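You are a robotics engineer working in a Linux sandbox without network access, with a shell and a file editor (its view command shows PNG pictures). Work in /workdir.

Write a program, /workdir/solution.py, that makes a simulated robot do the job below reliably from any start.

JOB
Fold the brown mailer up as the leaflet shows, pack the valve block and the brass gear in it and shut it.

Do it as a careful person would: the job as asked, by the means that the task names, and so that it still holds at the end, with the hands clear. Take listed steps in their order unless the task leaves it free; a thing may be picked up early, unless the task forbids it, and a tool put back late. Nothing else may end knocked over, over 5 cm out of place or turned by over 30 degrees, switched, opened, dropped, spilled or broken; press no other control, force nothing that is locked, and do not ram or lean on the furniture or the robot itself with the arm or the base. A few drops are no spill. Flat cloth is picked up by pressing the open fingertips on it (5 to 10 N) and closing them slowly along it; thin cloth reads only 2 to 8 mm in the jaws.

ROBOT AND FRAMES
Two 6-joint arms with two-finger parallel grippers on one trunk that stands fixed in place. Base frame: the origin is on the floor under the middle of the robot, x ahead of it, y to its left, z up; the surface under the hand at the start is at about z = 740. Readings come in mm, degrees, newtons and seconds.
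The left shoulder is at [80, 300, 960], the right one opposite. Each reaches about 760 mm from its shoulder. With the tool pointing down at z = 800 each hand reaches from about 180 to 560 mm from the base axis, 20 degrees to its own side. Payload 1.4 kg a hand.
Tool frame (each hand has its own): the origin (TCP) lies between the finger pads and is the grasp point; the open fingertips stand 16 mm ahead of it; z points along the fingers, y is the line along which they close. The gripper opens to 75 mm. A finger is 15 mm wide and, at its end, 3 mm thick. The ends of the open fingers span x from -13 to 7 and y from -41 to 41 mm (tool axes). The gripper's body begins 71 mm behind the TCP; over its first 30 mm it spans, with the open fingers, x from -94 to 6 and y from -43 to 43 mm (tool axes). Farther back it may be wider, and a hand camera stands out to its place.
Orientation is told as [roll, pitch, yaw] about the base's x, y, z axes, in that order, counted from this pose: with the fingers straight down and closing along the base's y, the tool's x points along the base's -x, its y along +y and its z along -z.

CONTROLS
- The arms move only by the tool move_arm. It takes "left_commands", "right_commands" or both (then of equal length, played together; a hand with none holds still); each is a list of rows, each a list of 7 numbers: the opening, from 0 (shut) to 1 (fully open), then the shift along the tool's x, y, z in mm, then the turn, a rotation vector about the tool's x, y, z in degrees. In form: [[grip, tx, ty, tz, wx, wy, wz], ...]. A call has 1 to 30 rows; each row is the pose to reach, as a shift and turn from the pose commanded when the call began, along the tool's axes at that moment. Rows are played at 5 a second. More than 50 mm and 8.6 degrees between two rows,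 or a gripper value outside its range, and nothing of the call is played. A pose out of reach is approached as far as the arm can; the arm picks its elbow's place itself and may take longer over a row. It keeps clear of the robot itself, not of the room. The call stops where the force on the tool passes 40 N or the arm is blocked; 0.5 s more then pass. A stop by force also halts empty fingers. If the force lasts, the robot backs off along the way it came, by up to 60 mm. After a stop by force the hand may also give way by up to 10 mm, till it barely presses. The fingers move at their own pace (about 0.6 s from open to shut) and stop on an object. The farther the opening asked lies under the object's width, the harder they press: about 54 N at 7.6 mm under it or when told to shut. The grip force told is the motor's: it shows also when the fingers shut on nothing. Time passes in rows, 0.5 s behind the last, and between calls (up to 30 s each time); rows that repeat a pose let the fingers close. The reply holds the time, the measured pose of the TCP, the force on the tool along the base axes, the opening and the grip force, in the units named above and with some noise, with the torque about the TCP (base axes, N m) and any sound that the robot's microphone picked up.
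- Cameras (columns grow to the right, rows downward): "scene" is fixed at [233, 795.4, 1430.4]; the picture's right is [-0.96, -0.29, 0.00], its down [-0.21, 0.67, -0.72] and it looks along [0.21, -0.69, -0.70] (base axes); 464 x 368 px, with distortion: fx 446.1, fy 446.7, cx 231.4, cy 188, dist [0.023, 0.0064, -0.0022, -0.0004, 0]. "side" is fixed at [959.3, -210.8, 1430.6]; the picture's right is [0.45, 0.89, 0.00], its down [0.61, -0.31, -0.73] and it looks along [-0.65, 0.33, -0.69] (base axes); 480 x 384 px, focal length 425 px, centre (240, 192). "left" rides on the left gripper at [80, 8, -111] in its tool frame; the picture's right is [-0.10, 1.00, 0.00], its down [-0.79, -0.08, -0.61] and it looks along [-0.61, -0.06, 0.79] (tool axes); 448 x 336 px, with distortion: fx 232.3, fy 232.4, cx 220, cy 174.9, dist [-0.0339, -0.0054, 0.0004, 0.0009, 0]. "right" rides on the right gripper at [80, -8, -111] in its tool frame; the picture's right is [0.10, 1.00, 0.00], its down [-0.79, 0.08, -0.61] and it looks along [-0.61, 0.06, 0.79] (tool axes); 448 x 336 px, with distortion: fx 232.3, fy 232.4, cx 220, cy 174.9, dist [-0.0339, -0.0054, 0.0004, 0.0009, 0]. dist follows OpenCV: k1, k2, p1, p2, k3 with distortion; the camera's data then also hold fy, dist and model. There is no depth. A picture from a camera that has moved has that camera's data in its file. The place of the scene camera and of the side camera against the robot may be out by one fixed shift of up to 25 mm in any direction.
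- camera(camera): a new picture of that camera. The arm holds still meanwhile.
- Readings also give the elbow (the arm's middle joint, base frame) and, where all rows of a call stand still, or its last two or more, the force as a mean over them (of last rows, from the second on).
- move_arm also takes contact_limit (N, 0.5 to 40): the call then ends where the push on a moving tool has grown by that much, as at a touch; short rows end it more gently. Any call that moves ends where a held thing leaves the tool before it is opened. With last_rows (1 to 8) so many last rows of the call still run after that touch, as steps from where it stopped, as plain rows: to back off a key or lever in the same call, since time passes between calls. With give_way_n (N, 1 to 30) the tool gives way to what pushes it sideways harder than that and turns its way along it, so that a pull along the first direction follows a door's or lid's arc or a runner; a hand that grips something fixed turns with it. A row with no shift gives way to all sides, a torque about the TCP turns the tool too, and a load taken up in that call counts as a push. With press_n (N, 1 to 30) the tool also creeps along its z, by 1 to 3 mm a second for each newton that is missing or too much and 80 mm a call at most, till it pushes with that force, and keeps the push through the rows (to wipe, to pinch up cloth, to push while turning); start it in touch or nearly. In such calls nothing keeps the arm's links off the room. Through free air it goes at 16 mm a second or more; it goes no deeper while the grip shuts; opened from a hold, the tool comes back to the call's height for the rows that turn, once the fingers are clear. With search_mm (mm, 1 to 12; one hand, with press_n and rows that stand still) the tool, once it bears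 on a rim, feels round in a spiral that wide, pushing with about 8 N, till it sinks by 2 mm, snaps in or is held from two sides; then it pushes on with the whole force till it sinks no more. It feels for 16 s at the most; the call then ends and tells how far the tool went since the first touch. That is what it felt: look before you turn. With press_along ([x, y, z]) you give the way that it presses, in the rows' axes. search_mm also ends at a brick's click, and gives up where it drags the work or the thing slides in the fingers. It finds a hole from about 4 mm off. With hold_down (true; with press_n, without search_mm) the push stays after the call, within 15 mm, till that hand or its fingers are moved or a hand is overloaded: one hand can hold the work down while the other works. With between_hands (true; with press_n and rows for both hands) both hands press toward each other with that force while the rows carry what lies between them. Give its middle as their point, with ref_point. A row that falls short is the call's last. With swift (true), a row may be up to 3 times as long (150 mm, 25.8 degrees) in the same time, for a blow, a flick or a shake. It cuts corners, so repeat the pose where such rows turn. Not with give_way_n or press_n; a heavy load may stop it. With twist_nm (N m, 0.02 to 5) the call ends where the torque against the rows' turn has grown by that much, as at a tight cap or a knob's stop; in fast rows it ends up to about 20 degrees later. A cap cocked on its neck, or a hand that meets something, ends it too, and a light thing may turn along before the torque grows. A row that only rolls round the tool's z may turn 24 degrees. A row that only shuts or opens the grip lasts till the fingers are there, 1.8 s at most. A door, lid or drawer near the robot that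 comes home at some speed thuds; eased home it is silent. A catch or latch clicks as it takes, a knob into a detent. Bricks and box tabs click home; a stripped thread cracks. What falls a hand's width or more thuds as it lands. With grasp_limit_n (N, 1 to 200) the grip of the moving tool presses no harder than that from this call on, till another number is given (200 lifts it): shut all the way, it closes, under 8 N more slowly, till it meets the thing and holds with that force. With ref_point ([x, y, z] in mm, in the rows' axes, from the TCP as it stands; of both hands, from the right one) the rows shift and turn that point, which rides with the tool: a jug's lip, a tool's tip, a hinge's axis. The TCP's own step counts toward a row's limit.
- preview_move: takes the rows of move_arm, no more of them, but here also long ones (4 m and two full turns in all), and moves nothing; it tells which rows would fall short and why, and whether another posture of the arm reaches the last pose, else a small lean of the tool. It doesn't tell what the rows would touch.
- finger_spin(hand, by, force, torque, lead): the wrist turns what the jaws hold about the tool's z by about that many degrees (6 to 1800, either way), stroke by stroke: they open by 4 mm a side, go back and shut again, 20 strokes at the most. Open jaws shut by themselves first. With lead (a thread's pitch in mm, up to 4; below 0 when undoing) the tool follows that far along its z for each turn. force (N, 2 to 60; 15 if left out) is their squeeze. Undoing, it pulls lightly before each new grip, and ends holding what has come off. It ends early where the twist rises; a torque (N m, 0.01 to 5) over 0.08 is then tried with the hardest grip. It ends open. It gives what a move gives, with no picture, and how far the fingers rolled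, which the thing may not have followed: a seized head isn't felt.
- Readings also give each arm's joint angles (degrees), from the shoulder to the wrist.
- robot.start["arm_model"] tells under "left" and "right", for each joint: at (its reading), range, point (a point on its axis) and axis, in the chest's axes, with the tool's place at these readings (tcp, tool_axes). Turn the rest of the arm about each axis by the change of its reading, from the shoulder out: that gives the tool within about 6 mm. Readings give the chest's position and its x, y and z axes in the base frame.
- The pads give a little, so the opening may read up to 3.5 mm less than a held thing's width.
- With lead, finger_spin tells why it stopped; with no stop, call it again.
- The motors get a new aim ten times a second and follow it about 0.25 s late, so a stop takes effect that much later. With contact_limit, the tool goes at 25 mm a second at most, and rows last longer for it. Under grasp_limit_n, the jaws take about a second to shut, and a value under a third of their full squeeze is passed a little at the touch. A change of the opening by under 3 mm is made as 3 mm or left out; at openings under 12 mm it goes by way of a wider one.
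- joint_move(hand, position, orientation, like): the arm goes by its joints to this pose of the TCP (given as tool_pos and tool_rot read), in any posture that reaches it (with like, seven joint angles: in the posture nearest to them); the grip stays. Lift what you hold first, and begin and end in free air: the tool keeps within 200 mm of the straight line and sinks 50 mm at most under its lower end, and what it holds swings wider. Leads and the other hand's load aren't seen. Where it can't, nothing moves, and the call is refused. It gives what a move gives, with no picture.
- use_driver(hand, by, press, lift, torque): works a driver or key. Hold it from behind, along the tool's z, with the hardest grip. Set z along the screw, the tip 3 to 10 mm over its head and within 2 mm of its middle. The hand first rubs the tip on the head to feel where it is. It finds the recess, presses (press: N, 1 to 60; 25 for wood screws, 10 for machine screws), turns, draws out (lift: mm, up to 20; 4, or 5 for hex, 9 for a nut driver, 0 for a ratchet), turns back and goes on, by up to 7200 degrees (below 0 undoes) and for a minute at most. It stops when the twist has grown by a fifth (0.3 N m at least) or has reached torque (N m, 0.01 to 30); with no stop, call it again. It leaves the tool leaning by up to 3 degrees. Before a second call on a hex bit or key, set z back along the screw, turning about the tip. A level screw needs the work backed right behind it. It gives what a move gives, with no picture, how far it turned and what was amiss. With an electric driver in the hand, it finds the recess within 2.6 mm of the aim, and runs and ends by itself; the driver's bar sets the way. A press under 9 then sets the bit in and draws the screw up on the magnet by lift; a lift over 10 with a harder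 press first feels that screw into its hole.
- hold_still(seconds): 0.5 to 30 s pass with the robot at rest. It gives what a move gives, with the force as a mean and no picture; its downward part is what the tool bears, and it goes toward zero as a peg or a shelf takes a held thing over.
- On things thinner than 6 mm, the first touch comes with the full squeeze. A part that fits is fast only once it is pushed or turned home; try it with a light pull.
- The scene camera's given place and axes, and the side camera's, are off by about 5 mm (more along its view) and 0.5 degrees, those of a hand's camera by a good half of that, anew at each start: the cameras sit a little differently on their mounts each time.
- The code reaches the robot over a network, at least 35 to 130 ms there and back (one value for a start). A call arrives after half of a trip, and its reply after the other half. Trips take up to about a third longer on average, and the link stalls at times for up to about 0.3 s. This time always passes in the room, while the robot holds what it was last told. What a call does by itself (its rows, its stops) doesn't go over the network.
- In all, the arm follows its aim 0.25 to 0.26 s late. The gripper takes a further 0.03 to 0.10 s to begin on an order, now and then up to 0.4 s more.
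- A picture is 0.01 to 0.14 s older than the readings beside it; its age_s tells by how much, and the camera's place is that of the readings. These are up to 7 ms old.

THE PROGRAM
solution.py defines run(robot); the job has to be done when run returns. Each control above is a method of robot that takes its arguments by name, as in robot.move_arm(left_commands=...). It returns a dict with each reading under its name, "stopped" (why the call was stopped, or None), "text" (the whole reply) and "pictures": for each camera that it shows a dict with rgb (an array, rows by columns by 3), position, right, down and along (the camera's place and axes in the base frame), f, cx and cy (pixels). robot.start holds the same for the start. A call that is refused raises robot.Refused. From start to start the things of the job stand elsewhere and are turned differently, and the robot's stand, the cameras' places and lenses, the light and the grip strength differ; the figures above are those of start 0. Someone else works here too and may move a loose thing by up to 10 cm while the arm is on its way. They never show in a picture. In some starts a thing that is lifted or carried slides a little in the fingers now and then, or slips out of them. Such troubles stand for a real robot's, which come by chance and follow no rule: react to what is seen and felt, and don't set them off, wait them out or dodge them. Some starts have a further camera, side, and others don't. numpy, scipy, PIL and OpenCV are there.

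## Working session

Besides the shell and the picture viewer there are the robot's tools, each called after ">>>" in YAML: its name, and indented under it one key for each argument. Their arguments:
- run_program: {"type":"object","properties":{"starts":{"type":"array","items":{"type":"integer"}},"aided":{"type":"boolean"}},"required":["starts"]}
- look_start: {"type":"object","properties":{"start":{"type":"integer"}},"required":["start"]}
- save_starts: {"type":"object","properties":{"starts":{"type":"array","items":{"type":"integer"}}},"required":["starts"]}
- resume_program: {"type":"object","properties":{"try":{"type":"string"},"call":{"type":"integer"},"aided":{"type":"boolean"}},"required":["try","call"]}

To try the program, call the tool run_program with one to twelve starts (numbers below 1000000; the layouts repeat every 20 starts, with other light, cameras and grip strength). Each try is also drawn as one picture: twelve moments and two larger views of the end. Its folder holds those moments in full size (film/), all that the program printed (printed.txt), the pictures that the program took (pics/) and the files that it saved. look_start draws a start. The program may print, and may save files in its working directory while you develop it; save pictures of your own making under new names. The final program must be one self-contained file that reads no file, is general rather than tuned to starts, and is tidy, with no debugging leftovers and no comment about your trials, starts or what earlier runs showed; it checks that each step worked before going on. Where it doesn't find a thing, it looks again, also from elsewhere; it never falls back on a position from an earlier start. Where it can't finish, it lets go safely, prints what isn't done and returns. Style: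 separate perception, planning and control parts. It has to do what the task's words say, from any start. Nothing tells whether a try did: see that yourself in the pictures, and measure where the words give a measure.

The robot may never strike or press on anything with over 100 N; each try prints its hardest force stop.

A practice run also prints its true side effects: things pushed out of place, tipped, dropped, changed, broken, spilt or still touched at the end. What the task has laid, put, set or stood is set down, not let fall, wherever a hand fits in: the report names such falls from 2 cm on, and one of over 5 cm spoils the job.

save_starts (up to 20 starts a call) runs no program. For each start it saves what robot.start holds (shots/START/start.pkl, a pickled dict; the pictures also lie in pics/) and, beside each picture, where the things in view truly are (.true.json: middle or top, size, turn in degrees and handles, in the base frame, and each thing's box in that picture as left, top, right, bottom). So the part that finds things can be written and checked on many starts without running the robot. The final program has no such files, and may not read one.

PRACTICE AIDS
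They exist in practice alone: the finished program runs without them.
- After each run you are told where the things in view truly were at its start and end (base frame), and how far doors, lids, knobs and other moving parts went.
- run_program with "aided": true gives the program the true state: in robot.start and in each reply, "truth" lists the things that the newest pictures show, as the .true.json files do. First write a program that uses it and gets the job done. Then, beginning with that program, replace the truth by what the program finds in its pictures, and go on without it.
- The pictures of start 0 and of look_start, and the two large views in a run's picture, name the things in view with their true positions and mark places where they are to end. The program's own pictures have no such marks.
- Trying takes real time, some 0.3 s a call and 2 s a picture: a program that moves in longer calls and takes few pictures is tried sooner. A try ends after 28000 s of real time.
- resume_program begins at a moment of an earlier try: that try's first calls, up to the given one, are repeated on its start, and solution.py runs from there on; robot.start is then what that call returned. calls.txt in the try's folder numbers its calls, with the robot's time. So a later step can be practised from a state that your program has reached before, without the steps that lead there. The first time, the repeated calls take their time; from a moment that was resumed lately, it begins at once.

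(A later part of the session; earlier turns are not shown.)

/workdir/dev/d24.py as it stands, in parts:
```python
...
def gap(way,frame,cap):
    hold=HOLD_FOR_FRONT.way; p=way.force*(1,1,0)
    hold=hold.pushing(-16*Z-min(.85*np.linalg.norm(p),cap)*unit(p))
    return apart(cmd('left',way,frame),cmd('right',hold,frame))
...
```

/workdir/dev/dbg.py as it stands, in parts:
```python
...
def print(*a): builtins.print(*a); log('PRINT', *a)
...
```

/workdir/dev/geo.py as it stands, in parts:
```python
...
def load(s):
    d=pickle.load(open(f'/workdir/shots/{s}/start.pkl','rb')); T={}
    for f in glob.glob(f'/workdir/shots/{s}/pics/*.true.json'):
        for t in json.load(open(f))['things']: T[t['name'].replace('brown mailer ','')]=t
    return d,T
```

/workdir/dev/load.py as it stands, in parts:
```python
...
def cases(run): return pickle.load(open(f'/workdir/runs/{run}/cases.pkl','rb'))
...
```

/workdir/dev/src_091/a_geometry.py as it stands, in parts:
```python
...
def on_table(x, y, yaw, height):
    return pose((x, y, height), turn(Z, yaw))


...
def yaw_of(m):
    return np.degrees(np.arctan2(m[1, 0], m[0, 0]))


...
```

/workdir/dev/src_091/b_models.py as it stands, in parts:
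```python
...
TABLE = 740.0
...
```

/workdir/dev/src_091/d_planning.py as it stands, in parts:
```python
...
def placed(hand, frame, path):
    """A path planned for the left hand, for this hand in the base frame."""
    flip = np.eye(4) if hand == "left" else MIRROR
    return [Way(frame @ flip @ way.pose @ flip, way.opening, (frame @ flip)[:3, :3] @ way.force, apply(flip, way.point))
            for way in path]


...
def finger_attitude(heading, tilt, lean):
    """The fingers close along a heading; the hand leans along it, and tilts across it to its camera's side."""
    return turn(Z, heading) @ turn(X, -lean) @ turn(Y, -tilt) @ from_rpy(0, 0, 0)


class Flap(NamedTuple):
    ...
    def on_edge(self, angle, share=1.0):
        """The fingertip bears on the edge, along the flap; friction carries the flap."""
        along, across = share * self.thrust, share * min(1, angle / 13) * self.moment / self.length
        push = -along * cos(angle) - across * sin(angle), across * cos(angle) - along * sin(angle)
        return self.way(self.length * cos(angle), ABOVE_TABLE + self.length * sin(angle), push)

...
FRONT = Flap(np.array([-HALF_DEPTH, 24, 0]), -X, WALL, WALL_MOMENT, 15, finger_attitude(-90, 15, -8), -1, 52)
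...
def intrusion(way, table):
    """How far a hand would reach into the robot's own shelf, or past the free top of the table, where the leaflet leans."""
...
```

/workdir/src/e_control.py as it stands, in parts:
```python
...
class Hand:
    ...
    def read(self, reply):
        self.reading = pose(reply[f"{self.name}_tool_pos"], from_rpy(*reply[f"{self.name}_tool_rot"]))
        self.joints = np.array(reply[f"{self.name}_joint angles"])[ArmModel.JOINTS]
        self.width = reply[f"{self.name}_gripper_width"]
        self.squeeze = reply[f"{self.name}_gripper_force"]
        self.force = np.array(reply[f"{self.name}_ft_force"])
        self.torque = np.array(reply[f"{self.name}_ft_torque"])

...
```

```bash
cd /workdir && cat src/f_job.py
```

```text
# ======================================================================
# The job: each step is tried, looked at, and tried again if need be
# ======================================================================

WORK_SPAN = (369.0, 391.0)  # the mailer's distance at which the hands have room and reach
ITEMS = (BLOCK, GEAR)


class Unfinished(Exception):
    """A step could not be done."""


class Job(Worker):

    def __init__(self, body):
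        super().__init__(body)
        self.expected, self.expected_frame = {}, None
        self.bent = set()  # creases that have been worked on
        self.views = []  # the newest pictures
        self.items = {}  # name -> frame where the item was last seen
        self.brought = set()  # items that have been carried to the box

    @property
    def angles(self):
        return self.mailer.angles

    # ---- looking

    def look_from(self, hands, posts):
        views = []
        for way in posts:
            self.post(hands, way, way)
            views += [self.body.look(hand) for hand in hands]
        self.rest(*hands)
        return views

    def survey(self):
        """Finds the flat blank, calibrates both arms against it and measures the table."""
        for _ in range(3):
            self.rest(*HANDS)
            views = self.look_from(HANDS, LOOKOUTS + SEARCH[:1])
            for hand in HANDS:
                views += self.look_from([hand], SURVEY)
            frame, fit = find_blank(views)
            if fit < 0.3:
                continue
            for hand in HANDS:
                self.body[hand].card_colour = card_colour([view for view in views if view.hand == hand], frame)
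            for view in views:
                view.balance(self.body[view.hand].card_colour)
            sightings = [sighting for sighting in (Sighting(view, frame) for view in views) if sighting.good]
            if len(sightings) < 10:
                continue
            calibrations, frame, sightings = calibrate({hand: self.body[hand].calibration for hand in HANDS}, frame, sightings)
            if min(sum(s.view.hand == hand for s in sightings) for hand in HANDS) < 5:
                continue
            for hand in HANDS:
                self.body[hand].calibration = calibrations[hand]
            for view in views:
                view.pose = calibrations[view.hand].camera(view.joints, view.reported)
            self.body.table, self.mailer, self.views = Table(views, frame), Mailer(frame), views
            return
        raise Unfinished("the flat mailer was not found")

    def expect(self, angles):
        self.expected.update(angles)
        self.bent.update(angles)

    def see(self):
        """Looks at the mailer with the free hands and fits the model to what they show."""
        spread = {name: 6.0 if name in self.bent else 1.0 for name in CREASES}
        hoped = Mailer(self.mailer.frame if self.expected_frame is None else self.expected_frame, {**self.angles, **self.expected})
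        for posts in (LOOKOUTS, LOOKOUTS + SEARCH):
            self.views = self.look_from(self.idle, posts)
            seen, agreement = self.recognise([hoped, self.mailer], list(self.expected), spread)
            if agreement > 0.4:
                self.mailer, self.expected, self.expected_frame = seen, {}, None
                return
            self.free_hands()
        raise Unfinished("the mailer was lost from sight")

    def recognise(self, guesses, loose, spread):
        tracker = Tracker(self.views)
        seen = tracker.fit(guesses, loose, spread)
        return seen, tracker.agreement(seen)

    def attempt(self, what, done, act, tries=3):
        for _ in range(tries):
            try:
                if done():
                    return
                act()
                self.rest(*self.idle)
            except Trouble as trouble:
                print(f"{what}: {trouble}")
                self.back_off()
            self.see()
        if not done():
            raise Unfinished(what)

    # ---- items

    def best_sight(self, item, views):
        raised = [outline for outline in self.mailer.outlines().values() if outline[:, 2].max() > TABLE + 20]
        for view in views:
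            view.hide(raised, 2)
        return max((find_item(view, item, self.body.table) for view in views), key=lambda found: found[1], default=(None, 0))

    def search(self, item):
        """Where an item lies, roughly."""
        for posts in ([], SEARCH[:2], SEARCH[2:] + LOOKOUTS):
            if posts:
                self.views = self.look_from(HANDS, posts)
            frame, fit = self.best_sight(item, self.views)
            if fit > 0.7:
                return frame
        if fit < 0.3:
            raise Trouble(f"the {item.name} was not found")
        return frame

    def approach(self, item):
        """Brings a hand over an item and looks at it from there; tells how to take it."""
        frame = self.items.pop(item.name, None)
        frame, self.views = self.search(item) if frame is None else frame, []
        hand, skip = "left" if frame[1, 3] > 0 else "right", 0
        for _ in range(5):
            options = (grasp for grasp in grasps(hand, item, frame) if grasp.reachable(self.body[hand].model, self.body.table))
            grasp = next(options, None)
            if grasp is None:
                raise Trouble(f"the {item.name} is out of reach")
            hover = withdrawn(grasp._replace(tilt=grasp.tilt - 15 * skip).way(OPENING), HOVER)
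            self.body.move(hand, hover, hover, **BRISK)
            seen, fit = self.best_sight(item, [self.body.look(hand)])
            if seen is not None and fit > 0.4:
                moved = inverse(frame) @ seen
                turned, frame = 0 if item.round else wrap(yaw_of(moved), 180), seen
                if fit > 0.72 and not skip and np.linalg.norm(moved[:2, 3]) < 15 and abs(turned) < 8:
                    return grasp._replace(frame=on_table(*seen[:2, 3], yaw_of(grasp.frame) + turned, TABLE))
            elif skip:
                break
            skip = int(fit <= 0.4)
        raise Trouble(f"the {item.name} is not where it was")

    def reach_for(self, item):
        """Puts the open fingers round an item and makes sure that it is still there."""
        grasp = self.approach(item)
        self.straddle(item, grasp)
        seen, fit = self.best_sight(item, [self.body.look(grasp.hand)])
        if fit > 0.5 and np.linalg.norm((seen - grasp.frame)[:2, 3]) > 8:
            raise Trouble(f"the {item.name} has been moved")
        return grasp

    def set_aside(self, item, grasp, goal):
        arm, table = self.body[grasp.hand].model, self.body.table
        options = (grasp._replace(frame=frame) for frame in parking_places(grasp.hand, item, table, self.mailer.frame, goal))
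        parking = next((option for option in options if option.reachable(arm, table)), None)
        if parking is None:
            raise Trouble(f"there is no room for the {item.name}")
        self.put_aside(item, grasp, parking)
        self.rest(grasp.hand)

    def make_room(self):
        """Items that lie where the blank or the hands will pass are set aside."""
        surveyed, goal = self.views, on_table(np.mean(self.first_span()), 0, 0, TABLE)
        for item in ITEMS:
            self.views = surveyed
            for _ in range(6):
                try:
                    frame = self.items[item.name] = self.search(item)
                    if out_of_the_way(item, frame, self.mailer.frame, goal):
                        break
                    self.set_aside(item, self.reach_for(item), goal)
                except Trouble as trouble:
                    print(f"setting the {item.name} aside: {trouble}")
                    self.back_off()
                self.views = []
            else:
                raise Unfinished(f"the {item.name} could not be set aside")

    def look_into_box(self, hand):
        self.travel(hand, *OVER_BOX, OVER_BOX[-1])
        view = self.body.look(hand)
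        self.travel(hand, OVER_BOX[0])
        self.rest(hand)
        return view

    def pack(self, item):
        def act():
            self.centre()
            grasp = self.reach_for(item)
            if grasp.tilt == PACKING_TILT and not grasp.lean:
                self.brought.add(item.name)
                self.put_in(item, grasp)
            else:
                self.set_aside(item, grasp, self.mailer.frame)

        def done():
            hands = sorted(HANDS, key=lambda hand: -SIDE[hand] * item.spot[1])
            return item.name in self.brought and any(share_in_box(self.look_into_box(hand), item, self.mailer.frame) > 0.2 for hand in hands)

        self.attempt(f"packing the {item.name}", done, act, 6)

    # ---- folding

    def centre(self, span=WORK_SPAN):
        """Slides the mailer in front of the robot, squared to it; a hold is not given up for a trifle."""
        def done():
            frame, leeway = self.mailer.frame, 1.5 if self.holds else 1.0
            off = np.abs([frame[0, 3] - np.mean(span), frame[1, 3], yaw_of(frame)])
            return (off < leeway * np.array([np.ptp(span) / 2, 15, 2.5])).all()

        def act():
            self.free_hands()
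            yaw = yaw_of(self.mailer.frame)
            self.expected_frame = on_table(np.mean(span), 0, yaw - np.clip(yaw, -45, 45), TABLE)
            if self.angles["front"] > 65:
                self.slide_box("left", self.expected_frame)
            else:
                self.slide_blank(self.expected_frame)

        self.attempt("sliding the mailer into reach", done, act, 6)

    def first_span(self):
        """Where the flat blank has room between the robot and the leaflet."""
        farthest = min(self.body.table.far - 303, 350)
        return max(farthest - 30, min(farthest - 16, 268)), farthest

    def start_back_wall(self):
        """Raises the back wall, with the lid on it, far enough that a finger can get under the lid."""
        def act():
            self.centre(self.first_span())
            self.hold("right", HOLD_FOR_BACK)
            if self.angles["back"] > 14:
                self.expect({"back": 40, "lid": 0})
                self.push_lid("left", 90)
            elif self.angles["left back ear"] > 14:
                self.expect({"back": 24, "left back ear": 27})
                self.lift_by_ear_root("left")
            else:
                self.expect({"left back ear": 27})
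                self.lift_edge("left", BACK_EAR, 58)

        self.attempt("raising the back wall", lambda: self.angles["back"] > 35, act, 8)

    def raise_front_wall(self):
        def act():
            self.centre(max(348, self.body.table.near + 130) + np.array([0, 28]))
            self.hold("right", HOLD_FOR_FRONT)
            if self.angles["front"] > 18:
                self.expect({"front": 90, "left front ear": -38, "right front ear": -38})
                self.push_front_wall("left")
            else:
                self.expect({"front": 38})
                self.lift_edge("left", FRONT, 66)

        self.attempt("raising the front wall", lambda: self.angles["front"] > 76, act, 6)

    def finish_back_wall(self):
        """An ear that is bent far in meets the side wall soon after the back wall has passed upright."""
        def act():
            self.centre(min(370, self.body.table.far - 280) - np.array([22, 0]))
            self.hold("right", HOLD_OUTSIDE)
            self.expect({"back": 55, "lid": 0})
            self.push_lid("left", 118 if self.angles["left back ear"] < 37 else 98)

        self.attempt("raising the back wall", lambda: self.angles["back"] > 44, act)

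    def fold_ears(self, hand):
        def act(wall):
            self.centre()
            self.hold(OTHER[hand], HOLD_ASIDE)
            self.expect({f"{hand} {wall} ear": 88, wall: self.angles[wall] - 12})
            self.fold_ear(hand, wall)

        for wall in ("back", "front"):
            self.attempt(f"folding the {hand} {wall} ear in", lambda: self.angles[f"{hand} {wall} ear"] > 68, lambda: act(wall))

    def square_front_wall(self):
        def act():
            self.centre()
            self.hold("left", HOLD_ASIDE)
            self.expect({"front": 90})
            self.nudge_front_wall("right")

        self.attempt("standing the front wall upright", lambda: self.angles["front"] > 85, act)

    def lock_side(self, hand):
        """The left side is rolled while the right hand holds the back wall up; the left side then serves to hold the box."""
        parts = [f"{hand} {part}" for part in SIDE_PARTS]

        def hold_box():
            if not self.holding("left", on_rim):
                self.free_hands()
                self.travel("left", on_rim(24, 70), on_rim(24, 6))
                self.hold_side("left")

        def act():
            self.centre()
            if hand == "right":
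                hold_box()
            if self.mailer.height(f"{hand} inner") < 22:
                if hand == "left":
                    self.hold("right", HOLD_ASIDE)
                self.expect(dict(zip(parts, (10, 10))))
                return self.lift_edge(hand, SIDE_WALL, 48)
            self.expect({**dict.fromkeys(parts, 90), "back": 90})
            if hand == "left":
                self.free_hands()
                self.hold_back_wall("right")
            self.raise_side(hand)
            if hand == "left":
                self.turn_back_wall("right", 90)
            self.roll_side(hand)
            for _ in range(3):
                if self.seat_side(hand):
                    break
            self.travel(hand, on_rim(24, 70))
            self.free_hands()

        def done():
            outer, rim, inner = (self.angles[part] for part in parts)
            return outer > 80 and rim + inner > 150

        self.attempt(f"locking the {hand} side", done, act, 5)

    def fold_wing_in(self, hand):
        def act():
            self.centre()
            self.free_hands()
            self.hold_front_wall(OTHER[hand])
            self.expect({f"{hand} wing": 90})
            self.fold_wing(hand)
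            self.rest(hand)
            self.free_hands()

        self.attempt(f"folding the {hand} wing", lambda: self.angles[f"{hand} wing"] > 80, act)

    def shut(self):
        def act():
            self.centre()
            if self.angles["lid"] > 15:
                self.expect({"lid": 90, "tuck": 88})
                self.shut_lid("left")
            elif self.angles["tuck"] > 42:
                self.expect({"lid": 26, "tuck": 82})
                self.crease_lid("left")
            else:
                self.expect({"lid": 0, "tuck": 55})
                self.bend_tuck("left")

        self.attempt("shutting the lid", lambda: self.angles["lid"] > 84, act, 8)

    def steps(self):
        """What has to be done, in its order."""
        return [("finding the mailer", self.survey),
                ("making room", self.make_room),
                ("back wall", self.start_back_wall),
                ("front wall", self.raise_front_wall),
                ("back wall upright", self.finish_back_wall),
                ("left ears", lambda: self.fold_ears("left")),
                ("right ears", lambda: self.fold_ears("right")),
                ("front wall upright", self.square_front_wall),
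                ("left side", lambda: self.lock_side("left")),
                ("right side", lambda: self.lock_side("right")),
                ("gear", lambda: self.pack(GEAR)),
                ("valve block", lambda: self.pack(BLOCK)),
                ("left wing", lambda: self.fold_wing_in("left")),
                ("right wing", lambda: self.fold_wing_in("right")),
                ("lid", self.shut)]


def run(robot):
    job = Job(Body(robot))
    steps = job.steps()
    try:
        while steps:
            steps[0][1]()
            steps.pop(0)
        job.free_hands()
    except (Unfinished, Trouble) as trouble:
        print(f"Stopped at: {trouble}. Not done: {', '.join(name for name, _ in steps)}.")
        try:
            job.back_off()
        except Trouble as further:
            print(f"The hands could not be drawn back: {further}")
```

```bash
cd /workdir && cat dev/dbg.py dev/xU.py dev/x41.py dev/x42.py dev/d24.py dev/chk.py dev/lg.sh dev/load.py; cat dev/lay.py | head -40
```

```text
# ---------------------------------------------------------------- development helpers
import pickle, base64, time, traceback, builtins, io, sys, types
np.set_printoptions(precision=1, suppress=True, linewidth=200)
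def push(self, point):
    """The force with which a point of the tool pushes; the joints with least friction count most."""
    tool, points, axes = self.model.chain(self.joints)
    borne = np.cross(axes, (tool[:3, 3] - points) / 1000) @ self.force + axes @ self.torque
    levers = np.cross(axes, (apply(tool, point) - points) / 1000)
    return -np.linalg.lstsq(levers / ArmModel.DRAG[:, None], borne / ArmModel.DRAG, rcond=None)[0]

def wait(self, seconds=0.5):
    self._take_in(self.robot.hold_still(seconds=seconds))

Hand.push, Body.wait, Hand.adrift, Body.clicked = push, wait, False, False
AB = {'front wall': 'front', 'back wall': 'back', 'lid': 'lid', 'tuck flap': 'tuck'}
for _h in HANDS:
    AB.update({f'{_h} front ear': f'{_h} front ear', f'{_h} back ear': f'{_h} back ear', f'{_h} outer wall': f'{_h} outer',
               f'{_h} wall top': f'{_h} rim', f'{_h} inner wall': f'{_h} inner', f'{_h} lid wing': f'{_h} wing'})
def short(n): return ''.join(x[0] for x in n.split()) if ' ' in n else n[0].upper()
TEXT, CASES, ITEMLOG = [], [], []
TRUTH, FIRST, LAST, STATES = False, 0, 99, {}
def log(*a): TEXT.append(' '.join(map(str, a)))
def print(*a): builtins.print(*a); log('PRINT', *a)
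def site(k=1):
    st = [f'{f.name}:{f.lineno}' for f in traceback.extract_stack() if f.name not in ('move', 'travel', '<module>', 'call', 'diff', '_play', '_traced', 'follow', 'run', 'site', 'post', 'carry', '<listcomp>', '<genexpr>', '<lambda>')]
    return '>'.join(st[-k:])
class Spy:
    seen = None; body = None
    def diff(s, name, r):
        f = s.fine(); now = dict(x=f[0, 3], y=f[1, 3], yaw=yaw_of(f), tilt=s.T['brown mailer']['tilt'], **{short(k): v for k, v in s.angles().items()})
        for k in ('valve block', 'brass gear', 'leaflet'):
            if k in s.T: now.update({short(k) + a: v for a, v in zip('xyz', s.T[k].get('centre', ()))})
        if s.seen is None: s.seen = now
        ch = {k: v for k, v in now.items() if abs(v - s.seen.get(k, 0)) > (1.5 if k in ('x', 'y', 'yaw') else 2.5)}
        F = [np.linalg.norm(r[f'{h}_ft_force']) for h in HANDS]
        if ch or max(F) > 15:
            log(f'  ~{s.n} {site()} F={F[0]:.0f},{F[1]:.0f} w={r["left_gripper_width"]:.0f},{r["right_gripper_width"]:.0f}', ' '.join(f'{k}={v:.0f}' for k, v in ch.items())); s.seen = {**s.seen, **ch}
    def __init__(s, robot, n=0):
        s.r = robot; s.start = robot.start; s.Refused = robot.Refused; s.n = n; s.T = {}; s.fresh = set(); s.last = dict(robot.start); s.take(robot.start)
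    def take(s, r):
        s.last.update(r)
        for t in r.get('truth', []): s.T[t['name'].replace('brown mailer ', '')] = t
        if 'truth' in r: s.fresh = {AB.get(t['name'].replace('brown mailer ', '')) for t in r['truth']}
    def __getattr__(s, name):
        def call(**kw):
            r = getattr(s.r, name)(**kw); s.n += 1; s.take(r)
            extra = {k: v for k, v in r.items() if not k.startswith(('left_', 'right_', 'chest', 'truth', 'pict', 'text', 'time', 'stopped', 'taken', 'stops so far', 'left joints', 'right joints'))}
            if extra or r.get('stopped'): log(f'  #{s.n} EXTRA {site(2)}', str(extra)[:200], r.get('stopped'))
            if 'brown mailer' in s.T and 'left_ft_force' in r: s.diff(name, r)
            return r
        return call
    def frame(s):
        m = s.T['brown mailer']; return on_table(*m['centre'][:2], m['yaw'] + 90, TABLE)
    def fine(s):
        A, B = [(0, 0)], [s.T['brown mailer']['centre'][:2]]
        for k, p in (('front wall', (-56.5, 0)), ('back wall', (56.5, 0)), ('left outer wall', (0, 98.2)), ('right outer wall', (0, -98.2))):
            if k in s.T and np.linalg.norm(apply(s.frame(), (*p, 0))[:2] - s.T[k]['pivot'][:2]) < 4: A.append(p); B.append(s.T[k]['pivot'][:2])
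        if len(A) < 3: return s.frame()
        a, b = np.array(A) @ (1, 1j), np.array(B) @ (1, 1j); r = ((b - b.mean()) * (a - a.mean()).conj()).sum(); r /= abs(r); c = b.mean() - r * a.mean()
        return on_table(c.real, c.imag, np.degrees(np.angle(r)), TABLE)
    def boxed(s): return s.angles().get('right inner', 0) > 80 and s.angles().get('right outer', 0) > 85
    def angles(s): return {v: s.T[k]['now'] for k, v in AB.items() if k in s.T}
    def state(s):
        m = s.T.get('brown mailer')
        if not m: return ''
        f = s.fine()
        return f"{f[0,3]:.1f} {f[1,3]:.1f} y{yaw_of(f):.1f} t{m['tilt']} " + ' '.join(f"{short(k)}={v:.0f}{'' if k in s.fresh else '?'}" for k, v in s.angles().items() if abs(v) >= 1.5 and not (s.boxed() and k not in ('lid', 'tuck') and 87 < v < 92.5))
def sh(job, h, tag=''):
    body, frame = job.body, job.mailer.frame; H = body[h]; tip = H.aim.point; I = inverse(frame); r = lambda v: ' '.join(f'{x:.1f}' for x in v)
    log(f"#{body.robot.n} {tag} {h[0]} tip={r(apply(I @ H.pose, tip))} err={r(apply(I @ H.pose, tip) - apply(I @ H.aim.pose, tip))} P={r(H.push(tip) @ frame[:3, :3])} |F|={np.linalg.norm(H.force):.0f} w={H.width:.0f}/{H.squeeze:.0f} | {body.robot.state()}")
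def _module():
    m = types.ModuleType('sol'); m.__dict__.update(globals()); sys.modules['sol'] = m
    for v in list(globals().values()):
        if isinstance(v, (type, types.FunctionType)) and v.__module__ == __name__: v.__module__ = 'sol'
def save(name, job):
    _module(); spy, views = job.body.robot, job.views; job.body.robot, job.views = None, []
    pickle.dump(dict(job=job, n=spy.n, T=spy.T, time=spy.last['time']), open(f'{name}.pkl', 'wb')); job.body.robot, job.views = spy, views
def restore(robot):
    class U(pickle.Unpickler):
        def find_class(s, m, n): return globals()[n] if m == 'sol' else super().find_class(m, n)
    d = U(io.BytesIO(base64.b64decode(STATE))).load(); spy = Spy(robot, d['n']); spy.T = {**d['T'], **spy.T}; job = d['job']; job.body.robot = spy
    for H in job.body.hands.values(): H.read(robot.start)
    known = [v for v in globals().values() if isinstance(v, Hold)]
    job.holds = {h: (next((k for k in known if np.allclose(k.way.pose, by.way.pose)), by) if isinstance(by, Hold) else by, w) for h, (by, w) in job.holds.items()}
    return job
_png = lambda a: cv2.imencode('.png', a)[1]
_init = View.__init__
def _view_init(view, picture, *a):
    _init(view, picture, *a); view.picture = {k: v for k, v in picture.items() if k != 'rgb'}
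View.__init__ = _view_init
def packed(job, view):
    return dict(hand=view.hand, joints=view.joints, pose=view.pose, hidden=_png(view.hidden), picture={**view.picture, 'rgb': _png(view.rgb)}, colour=job.body[view.hand].card_colour)
def truth(job):
    spy = job.body.robot; spy.camera(camera='scene'); job.body.wait()
    return Mailer(spy.fine(), spy.angles())
_recognise = Job.recognise
def _logged(job, guesses, loose, spread):
    t = time.process_time(); seen, agreement = _recognise(job, guesses, loose, spread); t = time.process_time() - t
    true, spy = truth(job), job.body.robot
    off = ' '.join(f'{short(k)}:{seen.angles[k]:.0f}/{true.angles[k]:.0f}' for k in CREASES if abs(seen.angles[k] - true.angles[k]) > 4)
    log(f'#{spy.n} t={spy.last["time"]:.0f} SEE{len(CASES)}', spy.state(), '| err', motion_vector(inverse(true.frame) @ seen.frame)[[0, 1, 5]], off, f'a={agreement:.2f} {t:.0f}s')
    CASES.append(dict(n=spy.n, step=job.step, views=[packed(job, v) for v in job.views], guesses=[(g.frame, g.angles) for g in guesses], loose=loose, spread=spread,
                      frame=true.frame, angles=true.angles, tilt=spy.T['brown mailer']['tilt'], items={k: spy.T.get(k) for k in ('valve block', 'brass gear')}, table=vars(job.body.table)))
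    return (true, 1.0) if TRUTH else (seen, agreement)
Job.recognise = _logged
_sight = Job.best_sight
def _logged_sight(job, item, views):
    frame, fit = _sight(job, item, views); spy = job.body.robot; t = spy.T.get(item.name)
    log(f'#{spy.n} SIGHT {site(2).split('>')[0]} {item.name} views={len(views)} fit={fit:.2f}', None if frame is None else np.r_[frame[:2, 3], yaw_of(frame)], t and (t['centre'], t['yaw']))
    if len(views) == 1: ITEMLOG.append(dict(n=spy.n, item=item.name, view=packed(job, views[0]), true=t, table=vars(job.body.table)))
    return frame, fit
Job.best_sight = _logged_sight
_peek = Job.look_into_box
def _logged_peek(job, hand):
    view = _peek(job, hand); spy = job.body.robot; job.body.wait(); log(f'#{spy.n} PEEK', hand, *[f'{i.name} {share_in_box(view, i, job.mailer.frame):.2f} {apply(inverse(spy.fine()), spy.T[i.name]["centre"])}' for i in ITEMS])
    ITEMLOG.append(dict(n=spy.n, item='box', view=packed(job, view), true={k: spy.T.get(k) for k in ('valve block', 'brass gear')}, frame=spy.fine(), angles=spy.angles(), table=vars(job.body.table)))
    return view
Job.look_into_box = _logged_peek
TRACE, JOB = [], []
_play0 = Body._play
def _traced(body, rows, **o):
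    aims = rows[-1]
    try: _play0(body, rows, **o)
    finally:
        frame = JOB[0].mailer.frame if JOB and JOB[0].mailer else np.eye(4); I = inverse(frame); r = lambda v: ','.join(f'{x:.0f}' for x in v); q = lambda v: ','.join(f'{x:.1f}' for x in v)
        TRACE.append(f'{body.robot.n} {site()} ' + ' | '.join(f"{h[0]} at={r(apply(I @ w.pose, w.point))} err={q(apply(I @ body[h].pose, w.point) - apply(I @ w.pose, w.point))} ff={r(w.force @ frame[:3, :3])} P={r(body[h].push(w.point) @ frame[:3, :3])} F={np.linalg.norm(body[h].force):.0f} w={body[h].width:.0f}" for h, w in aims.items()))
        if TEXT and TEXT[-1].startswith(f'  ~{body.robot.n} '): TRACE[-1] += ' >> ' + ' '.join(TEXT[-1].split()[4:])
Body._play = _traced
def go(job, first, last):
    JOB[:] = [job]
    spy = job.body.robot
    for k, (name, step) in list(enumerate(job.steps()))[first:last + 1]:
        job.step = k
        if k: save(f's{k}', job)
        log(f'=== {k} {name} call {spy.n} t={spy.last["time"]:.0f}'); step()
        if k == 0:
            true = truth(job); log('survey err', motion_vector(inverse(true.frame) @ job.mailer.frame)[[0, 1, 5]], job.body.table.near, job.body.table.far, job.body.table.sides)
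    save(f's{k + 1}', job); log(f'=== {k + 1} END call {spy.n} t={spy.last["time"]:.0f}')
def main(robot):
    job = restore(robot) if FIRST else Job(Body(Spy(robot)))
    try:
        if FIRST: job.step = FIRST; job.views = job.look_from([h for h in HANDS if h not in job.holds], LOOKOUTS) if FIRST in (1, 10, 11) else []
        go(job, FIRST, LAST); job.free_hands()
    except (Unfinished, Trouble) as t:
        print('STOPPED', job.step, t); job.back_off()
    truth(job); print(job.body.robot.state())
def run(robot):
    try: main(robot)
    except Exception: print(traceback.format_exc()[-700:])
    finally:
        pickle.dump(CASES, open('cases.pkl', 'wb')); pickle.dump(ITEMLOG, open('items.pkl', 'wb')); open('trace.txt', 'w').write('\n'.join(TRACE) + '\n'); open('log.txt', 'w').write('\n'.join(TEXT) + '\n')
TRUTH = False
FIRST, LAST = 3, 3
def main(robot):
    job = restore(robot); JOB[:] = [job]; job.step = 3; spy = job.body.robot
    job.centre(max(348, job.body.table.near + 130) + np.array([0, 28]))
    job.hold("right", HOLD_FOR_FRONT); truth(job)
    H = job.body["left"]
    job.travel("left", FRONT.way(FRONT.length + 6, 80))
    for lean, tilt, opening, later in ((3, 3, 60, 3), (4.5, 3, 75, 4.5), (3, 3, 75, 3), (2, 3, 75, 2), (3, 12, 75, 3), (5, 2, 56, 0), (5, 12, 56, 0), (5, 2, 56, 2), (1, 2, 56, 1)):
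        flap = FRONT._replace(thrust=6, rot=finger_attitude(-90, tilt, -lean), opening=opening)
        try:
            job.travel("left", flap.way(flap.length + 6, 20))
            job.move("left", *flap.catching(), step=4)
            out = []; flap = flap._replace(rot=finger_attitude(-90, tilt, -later))
            for a in (0, 3, 6, 8, 8.5):
                if a: job.move("left", flap.on_edge(a))
                z = apply(inverse(job.mailer.frame) @ H.pose, H.aim.point); P = H.push(H.aim.point)
                out.append(f"{z[2]:.1f}/{spy.angles()['front'] * 1.094:.1f}/{P[0]:.0f},{P[2]:.0f}/L{np.degrees(np.arcsin(H.pose[0, 2])):.1f}")
                if z[0] > -104: break
            log('TRIAL', lean, tilt, opening, later, ':', ' '.join(out))
            job.move("left", job.here("left"), job.here("left").shifted((-10, 0, 10)))
        except Trouble as t:
            log('TRIAL', lean, tilt, t); job.back_off(); job.hold("right", HOLD_FOR_FRONT); job.travel("left", FRONT.way(FRONT.length + 6, 80))
exec(open('/workdir/dev/load.py').read())
job=state('085_start19',3)['job']
def cmd(h,way,frame):
    w=placed(h,frame,[way])[0]; m=job.body[h].model; q=m.solve(w.pose,m.middle)[0]
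    return w._replace(pose=m.chain(q+m.deflection(q,apply(w.pose,w.point),w.force))[0])
def gap(way,frame,cap):
    hold=HOLD_FOR_FRONT.way; p=way.force*(1,1,0)
    hold=hold.pushing(-16*Z-min(.85*np.linalg.norm(p),cap)*unit(p))
    return apart(cmd('left',way,frame),cmd('right',hold,frame))
for x0 in (360,416):
    f=on_table(x0,0,0,TABLE)
    for name,fl,cap,angs in (('085',FRONT._replace(thrust=10,rot=finger_attitude(-90,15,-5),opening=75),99,(30,55,80)),('091',FRONT._replace(thrust=15,rot=finger_attitude(-90,15,-8),opening=52),8,(30,50,66)),
        ('new3',FRONT._replace(thrust=12,rot=finger_attitude(-90,3,-3),opening=75),8,(0,20,40,58)),('new10',FRONT._replace(thrust=12,rot=finger_attitude(-90,3,-12),opening=75),8,(40,58))):
        print(x0,name,[(a,int(g[0]),g[1]+g[2],int(intrusion(placed('left',f,[fl.on_edge(a)])[0],None))) for a in angs for g in [gap(fl.on_edge(a),f,cap)]])
import sys,glob,pickle
sys.path.insert(0,'/workdir/dev')
for f in sorted(glob.glob('/workdir/src/[a-z]_*.py')): exec(open(f).read())
from scipy.spatial import ConvexHull
np.set_printoptions(precision=1,suppress=True,linewidth=220)
_st=pickle.load(open('/workdir/shots/17/start.pkl','rb'))
ARMS={h:ArmModel(_st['arm_model'][h],np.array([0,0,960.])) for h in HANDS}
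GRID={}
for n,o in OUTLINES.items():
    g=np.stack(np.meshgrid(np.arange(-120,290,2.5),np.arange(-232,233,2.5),[1.5]),-1).reshape(-1,3)
    GRID[n]=np.vstack([g[panel_at(g)==list(OUTLINES).index(n)],o,EDGE_POINT[EDGE_PANEL==list(OUTLINES).index(n)]])
def parts(w):
    return hand_parts(w)+[_cuboid((70,98),(-20,20),(-134,-106)),_cuboid((-20,80),(-12,12),(-128,-112))]
_H={}
def hulls(w):
    w=round(w)
    if w not in _H: _H[w]=[ConvexHull(p).equations for p in parts(w)]
    return _H[w]
def short(n): return ''.join(x[0] for x in n.split()) if ' ' in n else n
def clear(T,w,M,lim=6):
    out={}
    for n,P in M.panel_poses().items():
        q=apply(inverse(T)@P,GRID[n]); q=q[np.linalg.norm(q-[0,0,-70],axis=1)<175]
        if len(q):
            D=np.array([(q@e[:,:3].T+e[:,3]).max(1).min() for e in hulls(w)])-1.5
            if D.min()<lim: out[short(n)]=f"{D.min():.0f}@{'abcdABCDpyWKS'[D.argmin()]}"
    return out
def report(hand,way,M,tag='',q=None):
    T,w=way[:2]; a=ARMS[hand]; q,e=a.solve(T,q); P=np.vstack([apply(T,p) for p in parts(w)])
    far=apply(inverse(T),P)[:,2]<-20
    m=np.minimum(q-a.range[:,0],a.range[:,1]-q)
    pts=a.chain(q)[1]; low=P[P[:,2]<870]
    print(f"{tag:>8} miss={e:.0f} q={q.round().astype(int)} marg={m.min():.0f}(j{m.argmin()}) low={P[far,2].min()-740:.0f} xmin={low[:,0].min(initial=999):.0f} xmax={P[:,0].max():.0f}",' '.join(f'{k}:{v}' for k,v in clear(T,w,M).items()))
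    return q
def apart(a,b):
    """least gap between two hands (ways in the base frame)"""
    from scipy.spatial import Delaunay
    best=(999,)
    for x,y in ((a,b),(b,a)):
        for i,p in enumerate(parts(x.opening)):
            t=np.linspace(0,1,7)[:,None,None,None]; pts=(p[:,None]*t+p[None]*(1-t)).reshape(-1,3)
            q=apply(inverse(y.pose)@x.pose,pts)
            for j,e in enumerate(hulls(y.opening)):
                best=min(best,((q@e[:,:3].T+e[:,3]).max(1).min().round(),'abcdABCDpyWKS'[i],'abcdABCDpyWKS'[j]))
    return best
#!/bin/bash
# dev/lg.sh RUN_startN [from-step] [to-step]: concise log
sed -n "/=== ${2:-0} /,/=== ${3:-99} /p" /workdir/runs/$1/log.txt | grep -v "^  ~\|SIGHT\|{'stops so far[^}]*} None" | sed "s/ [lr][fb]e[=:][-0-9?/]*//g; s/(the readings.*//; s/ out of reach, approached as far as the arm can//; s/'stops so far[^}]*//; s/ a=/ /; s/the force on the tool passed its limit//" | cut -c1-${W:-150}
exec(open('/workdir/dev/chk.py').read())
def entries(run): return pickle.load(open(f'/workdir/runs/{run}/views.pkl','rb'))
def view_of(e):
    v=View({**e['picture'],'rgb':cv2.imdecode(e['picture']['rgb'],1)},e['hand'],e['joints']); v.pose=e['pose']; v.hidden=cv2.imdecode(e['hidden'],0); return v
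def sheet(ims,cols,scale=1,name='dev/t.png'):
    ims=[cv2.resize(np.ascontiguousarray(i),None,fx=scale,fy=scale,interpolation=cv2.INTER_AREA if scale<1 else cv2.INTER_LINEAR) for i in ims]
    ims=[i if i.ndim==3 else np.dstack([i]*3) for i in ims]; ims+=[ims[0]*0]*(-len(ims)%cols)
    cv2.imwrite('/workdir/'+name,np.vstack([np.hstack(ims[i:i+cols]) for i in range(0,len(ims),cols)])[...,::-1])
RUNS=[f'078_start{k}' for k in (0,3,7,9,11,12,13,16,18,19)]

class _U(pickle.Unpickler):
    def find_class(s, m, n): return globals()[n] if m == 'sol' else super().find_class(m, n)
def state(run,k): return _U(open(f'/workdir/runs/{run}/s{k}.pkl','rb')).load()
def cases(run): return pickle.load(open(f'/workdir/runs/{run}/cases.pkl','rb'))
def cview(e):
    v=view_of(e); v.balance(e['colour']); return v
def table_of(d):
    t=Table.__new__(Table); vars(t).update(d); return t
LAY={}
for r in "0 344,93,-69|412,461|374,-187; 1 341,-38,-72|483,294|524,-240; 2 318,-28,-102|434,268|431,-402; 3 256,134,-90|368,377|369,-213; 4 257,134,-85|409,345|310,-195; 5 380,133,-96|459,413|537,-122; 6 320,-43,-105|473,177|479,-339; 7 358,-96,-86|484,236|585,-321; 8 285,58,-87|407,328|493,-237; 9 295,-116,-63|427,144|444,-345; 10 377,-39,-95|492,306|624,-239; 11 317,17,-108|514,364|395,-353; 12 424,66,-86|588,263|579,-185; 13 271,70,-63|439,318|524,-304; 14 300,126,-103|460,272|510,-121; 15 385,164,-119|617,371|583,-223; 16 248,-48,-125|316,233|354,-356; 17 379,4,-98|484,325|558,-288; 18 430,82,-82|481,479|488,-265; 19 403,180,-122|593,418|548,-106".split('; '):
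    k,r=r.split(); m,b,g=[[float(v) for v in p.split(',')] for p in r.split('|')]; LAY[int(k)]=(on_table(m[0],m[1],m[2]+90,TABLE),b,g)
```

```bash
cd /workdir && cat > dev/d25.py <<'E'
exec(open('/workdir/dev/d24.py').read().split('for x0')[0])
for x0 in (360,416):
    f=on_table(x0,0,0,TABLE)
    for name,fl,cap,angs in [('091',FRONT._replace(thrust=15,rot=finger_attitude(-90,15,-8),opening=52),8,(0,30,50,66))]+[
        ((t,l,o),FRONT._replace(thrust=14,rot=finger_attitude(-90,t,-l),opening=o),8,(0,20,40,50,58)) for t,l,o in ((3,4.5,58),(3,4.5,70),(3,8,58),(3,10,58),(10,10,58))]:
        print(x0,name,[(a,int(g[0]),g[1]+g[2],int(intrusion(placed('left',f,[fl.on_edge(a)])[0],None))) for a in angs for g in [gap(fl.on_edge(a),f,cap)]])
E
python3 dev/d25.py; for s in 0 1 2 3 6 8 9 13 14 16 19; do echo -n "$s: "; dev/lg.sh 091_start$s 3 4 | grep -o " F=[0-9-]*" | tr -d '\n'; echo; done
```

```text
360 091 [(0, 16, 'by', -22), (30, 8, 'ay', -30), (50, 5, 'ay', -44), (66, 2, 'ay', -59)]
360 (3, 4.5, 58) [(0, 7, 'by', -29), (20, 4, 'by', -33), (40, 0, 'ay', -44), (50, -4, 'ay', -52), (58, -6, 'ay', -59)]
360 (3, 4.5, 70) [(0, -2, 'by', -29), (20, -4, 'by', -33), (40, -9, 'ay', -44), (50, -12, 'ay', -52), (58, -15, 'ay', -59)]
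360 (3, 8, 58) [(0, 12, 'by', -24), (20, 8, 'ay', -28), (40, 3, 'ay', -39), (50, -1, 'ay', -46), (58, -3, 'ay', -53)]
360 (3, 10, 58) [(0, 14, 'by', -21), (20, 11, 'ay', -25), (40, 5, 'ay', -36), (50, 3, 'ay', -43), (58, -1, 'ya', -50)]
360 (10, 10, 58) [(0, 15, 'by', -19), (20, 10, 'ay', -23), (40, 5, 'ay', -34), (50, 2, 'ay', -42), (58, 1, 'ay', -49)]
416 091 [(0, 12, 'by', -78), (30, 4, 'ay', -86), (50, 1, 'ay', -100), (66, 2, 'ay', -115)]
416 (3, 4.5, 58) [(0, 6, 'by', -85), (20, 2, 'ay', -89), (40, -3, 'ay', -100), (50, -5, 'ay', -108), (58, -7, 'ay', -115)]
416 (3, 4.5, 70) [(0, -4, 'by', -85), (20, -6, 'ay', -89), (40, -12, 'ay', -100), (50, -14, 'ay', -108), (58, -15, 'ay', -115)]
416 (3, 8, 58) [(0, 10, 'by', -80), (20, 5, 'ay', -84), (40, 0, 'ay', -95), (50, -2, 'ay', -102), (58, -3, 'ay', -109)]
416 (3, 10, 58) [(0, 12, 'by', -77), (20, 6, 'ay', -81), (40, 2, 'ay', -92), (50, -1, 'ya', -99), (58, -2, 'ay', -106)]
416 (10, 10, 58) [(0, 12, 'by', -75), (20, 6, 'ay', -79), (40, 1, 'ay', -90), (50, 0, 'ay', -98), (58, -1, 'ay', -105)]
0:  F=35 F=90
1:  F=30 F=92
2:  F=12 F=46 F=92
3:  F=33 F=91
6:  F=34 F=92
8:  F=33 F=91
9:  F=12 F=46 F=92
13:  F=2 F=46 F=92
14:  F=6 F=44 F=91
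16:  F=32 F=91
19:  F=35 F=91
```

```bash
cd /workdir && dev/lg.sh 091_start4 2 4; grep slide_blank runs/091_start4/trace.txt | cut -c1-260 | head -30
```

```text
=== 2 back wall call 81 t=122
#95 t=149 SEE0 297.9 40.0 y-5.2 t0  | err [-1.3 -0.   0.2]  0.70 1s
#108 t=172 SEE1 306.2 14.9 y-3.6 t0  | err [-1.3 -0.5  0.3]  0.70 1s
#121 t=194 SEE2 307.4 12.0 y-3.2 t0  | err [-1.1 -0.6  0.1]  0.68 1s
#134 t=216 SEE3 308.9 9.5 y-2.8 t0  | err [-1.2 -0.3  0. ]  0.68 1s
#147 t=238 SEE4 309.9 7.0 y-2.9 t0  | err [-1.9 -0.3  0.2]  0.67 1s
#160 t=260 SEE5 309.9 6.7 y-2.9 t0  | err [-1.2 -0.5  0.1]  0.71 1s
PRINT STOPPED 2 sliding the mailer into reach
PRINT 309.9 6.7 y-2.9 t0 
82 slide_blank:1443 l at=128,125,20 err=-2.8,1.6,0.7 ff=0,0,0 P=-0,1,-2 F=2 w=0 | r at=128,-125,22 err=-2.5,-1.1,0.2 ff=0,0,0 P=0,1,-1 F=1 w=0
83 slide_blank:1443 l at=171,-36,-0 err=-2.2,3.1,1.8 ff=0,0,0 P=4,-3,-2 F=5 w=0 | r at=154,-237,2 err=-2.5,3.6,1.9 ff=0,0,0 P=1,-0,-0 F=1 w=0 >> x=297 y=43 yaw=-5
84 slide_blank:1443 l at=179,-39,10 err=-2.1,-0.6,-1.4 ff=0,0,0 P=-4,3,2 F=6 w=0 | r at=159,-259,12 err=-1.3,2.8,0.2 ff=0,0,0 P=0,-0,2 F=2 w=0 >> y=40
85 slide_blank:1443 l at=184,-25,90 err=1.2,-1.7,-2.5 ff=0,0,0 P=-0,0,2 F=2 w=0 | r at=162,-274,92 err=2.1,3.0,0.6 ff=0,0,0 P=-1,-1,1 F=2 w=0
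96 slide_blank:1443 l at=128,125,19 err=-2.0,1.4,-0.1 ff=0,0,0 P=1,0,-1 F=1 w=0 | r at=128,-125,22 err=-2.6,-1.3,0.9 ff=0,0,0 P=1,1,-2 F=2 w=0
97 slide_blank:1443 l at=134,83,9 err=-1.6,2.4,-1.1 ff=0,0,0 P=-4,2,2 F=6 w=0 | r at=154,-138,12 err=-1.2,3.3,1.2 ff=0,0,0 P=-4,-2,1 F=5 w=0 >> x=306 y=15
98 slide_blank:1443 l at=137,97,89 err=3.5,0.6,-1.2 ff=0,0,0 P=-0,0,2 F=2 w=0 | r at=159,-152,92 err=1.4,3.4,0.5 ff=0,0,0 P=-0,-1,1 F=2 w=0
109 slide_blank:1443 l at=128,125,20 err=-1.1,1.0,1.0 ff=0,0,0 P=1,0,-1 F=1 w=0 | r at=128,-125,22 err=-3.2,-0.7,1.0 ff=0,0,0 P=1,-0,-1 F=1 w=0
110 slide_blank:1443 l at=127,104,10 err=-1.3,1.4,-1.2 ff=0,0,0 P=-3,2,1 F=4 w=0 | r at=140,-117,12 err=-0.7,0.4,-0.1 ff=0,0,0 P=-2,-1,2 F=3 w=0 >> y=12
111 slide_blank:1443 l at=131,118,90 err=1.0,0.2,-1.2 ff=0,0,0 P=0,-0,2 F=2 w=0 | r at=145,-131,92 err=-0.0,1.1,-0.3 ff=0,0,0 P=1,-1,3 F=3 w=0
122 slide_blank:1443 l at=128,125,20 err=-2.1,0.6,-0.1 ff=0,0,0 P=0,0,-1 F=1 w=0 | r at=128,-125,22 err=-3.5,-0.5,0.6 ff=0,0,0 P=0,0,0 F=0 w=0
123 slide_blank:1443 l at=126,106,10 err=-1.1,2.6,-1.3 ff=0,0,0 P=-5,2,3 F=6 w=0 | r at=138,-115,12 err=-1.5,0.8,-0.4 ff=0,0,0 P=0,-0,2 F=2 w=0 >> x=309 y=9 yaw=-3
124 slide_blank:1443 l at=129,121,90 err=2.5,0.9,-2.1 ff=0,0,0 P=-0,1,2 F=2 w=0 | r at=143,-129,92 err=1.0,2.1,-0.9 ff=0,0,0 P=-1,-0,1 F=1 w=0
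135 slide_blank:1443 l at=128,125,20 err=-2.3,1.3,0.9 ff=0,0,0 P=1,0,-2 F=2 w=0 | r at=128,-125,22 err=-2.6,-0.3,1.0 ff=0,0,0 P=0,1,-2 F=2 w=0
136 slide_blank:1443 l at=125,108,10 err=-0.4,1.9,-1.1 ff=0,0,0 P=-5,2,2 F=6 w=0 | r at=136,-113,12 err=-1.2,0.8,-0.2 ff=0,0,0 P=-2,-1,3 F=4 w=0 >> y=7
137 slide_blank:1443 l at=128,122,90 err=3.0,-0.2,-1.7 ff=0,0,0 P=-1,1,2 F=2 w=0 | r at=141,-127,92 err=1.7,1.7,-1.0 ff=0,0,0 P=-0,0,1 F=1 w=0
148 slide_blank:1443 l at=128,125,20 err=-1.5,-0.4,0.8 ff=0,0,0 P=2,-0,-1 F=2 w=0 | r at=128,-125,21 err=-2.6,0.1,1.6 ff=0,0,0 P=0,0,-2 F=2 w=0
149 slide_blank:1443 l at=125,110,10 err=-1.8,-0.7,-0.2 ff=0,0,0 P=-5,2,2 F=6 w=0 | r at=135,-111,11 err=-1.7,0.7,-0.3 ff=0,0,0 P=-1,-1,2 F=2 w=0
150 slide_blank:1443 l at=128,125,90 err=1.8,-1.2,-2.0 ff=0,0,0 P=0,0,1 F=1 w=0 | r at=140,-125,91 err=1.1,2.3,-1.0 ff=0,0,0 P=-1,-1,2 F=2 w=0
```

```bash
cd /workdir && cat > dev/sl.py <<'E'
exec(open('/workdir/dev/load.py').read())
import os
for d in sorted(glob.glob(f'/workdir/runs/{sys.argv[1]}_start*')):
    run=os.path.basename(d); out=[]
    for c in cases(run):
        (g,ga),(m,ma)=c['guesses']
        if not np.allclose(g,m):
            mv=np.r_[g[:2,3]-m[:2,3],yaw_of(g)-yaw_of(m)]; e=np.r_[c['frame'][:2,3]-g[:2,3],yaw_of(c['frame'])-yaw_of(g)]
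            out.append(f"s{c['step']} {mv[0]:.0f},{mv[1]:.0f},{mv[2]:.0f}>{e[0]:.0f},{e[1]:.0f},{e[2]:.1f}")
    print(run,' | '.join(out))
E
python3 dev/sl.py 091
```

```text
091_start0 s2 -30,-93,-21>13,14,0.1 | s3 41,-19,-1>-4,-2,0.3
091_start1 s2 -5,38,-18>-0,-11,4.1 | s2 1,12,-4>-0,-8,3.2 | s2 1,9,-3>-2,-6,1.7 | s3 30,4,-3>-10,-9,-0.3
091_start13 s2 9,-70,-27>1,6,0.9 | s3 81,-12,-1>-2,0,0.3
091_start14 s2 28,-127,13>-14,55,-9.3 | s2 15,-56,10>-9,19,-5.0 | s2 10,-20,5>-3,17,-2.1 | s2 4,-18,2>-2,7,-2.6 | s2 3,-8,3>-2,6,-2.0 | s3 36,-10,2>-2,-1,0.3
091_start16 s2 41,49,35>-18,-31,-21.6 | s2 18,32,21>-10,-27,-14.4 | s2 11,27,14>-6,-24,-10.2 | s2 7,25,10>-3,-16,-5.1 | s2 4,17,5>-3,-11,-4.3 | s2 4,12,4>1,-6,-1.7 | s3 72,4,1>-38,-14,-3.2 | s3 39,15,3>-29,-19,0.6 | s3 31,20,-1>-11,-8,-0.3
091_start19 s2 -68,-180,32>-2,13,-2.3 | s3 83,-17,1>-2,0,0.3
091_start2 s2 17,28,12>-3,-15,-1.5 | s3 30,12,0>-2,1,-0.6
091_start3 s2 21,-135,0>-4,12,0.0 | s3 88,-16,0>-1,0,0.6
091_start4 s2 58,-134,-5>-16,40,-5.2 | s2 17,-40,5>-8,15,-3.6 | s2 9,-14,3>-7,12,-3.2 | s2 8,-12,3>-5,9,-2.8 | s2 6,-9,3>-4,7,-2.9 | s2 6,-7,3>-4,7,-2.9
091_start6 s2 5,42,16>0,-7,-1.2 | s3 37,3,1>-1,-1,0.3
091_start8 s2 -6,-58,-3>-1,8,-1.7 | s3 83,-10,2>-3,-0,0.3
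091_start9 s2 -11,116,-27>-4,-21,5.0 | s2 3,21,-5>-4,-13,2.7 | s2 3,14,-3>-2,-7,2.3 | s2 2,8,-3>-2,-6,2.3 | s3 79,4,-3>-32,-11,-4.1 | s3 32,12,4>-2,2,-0.6
```

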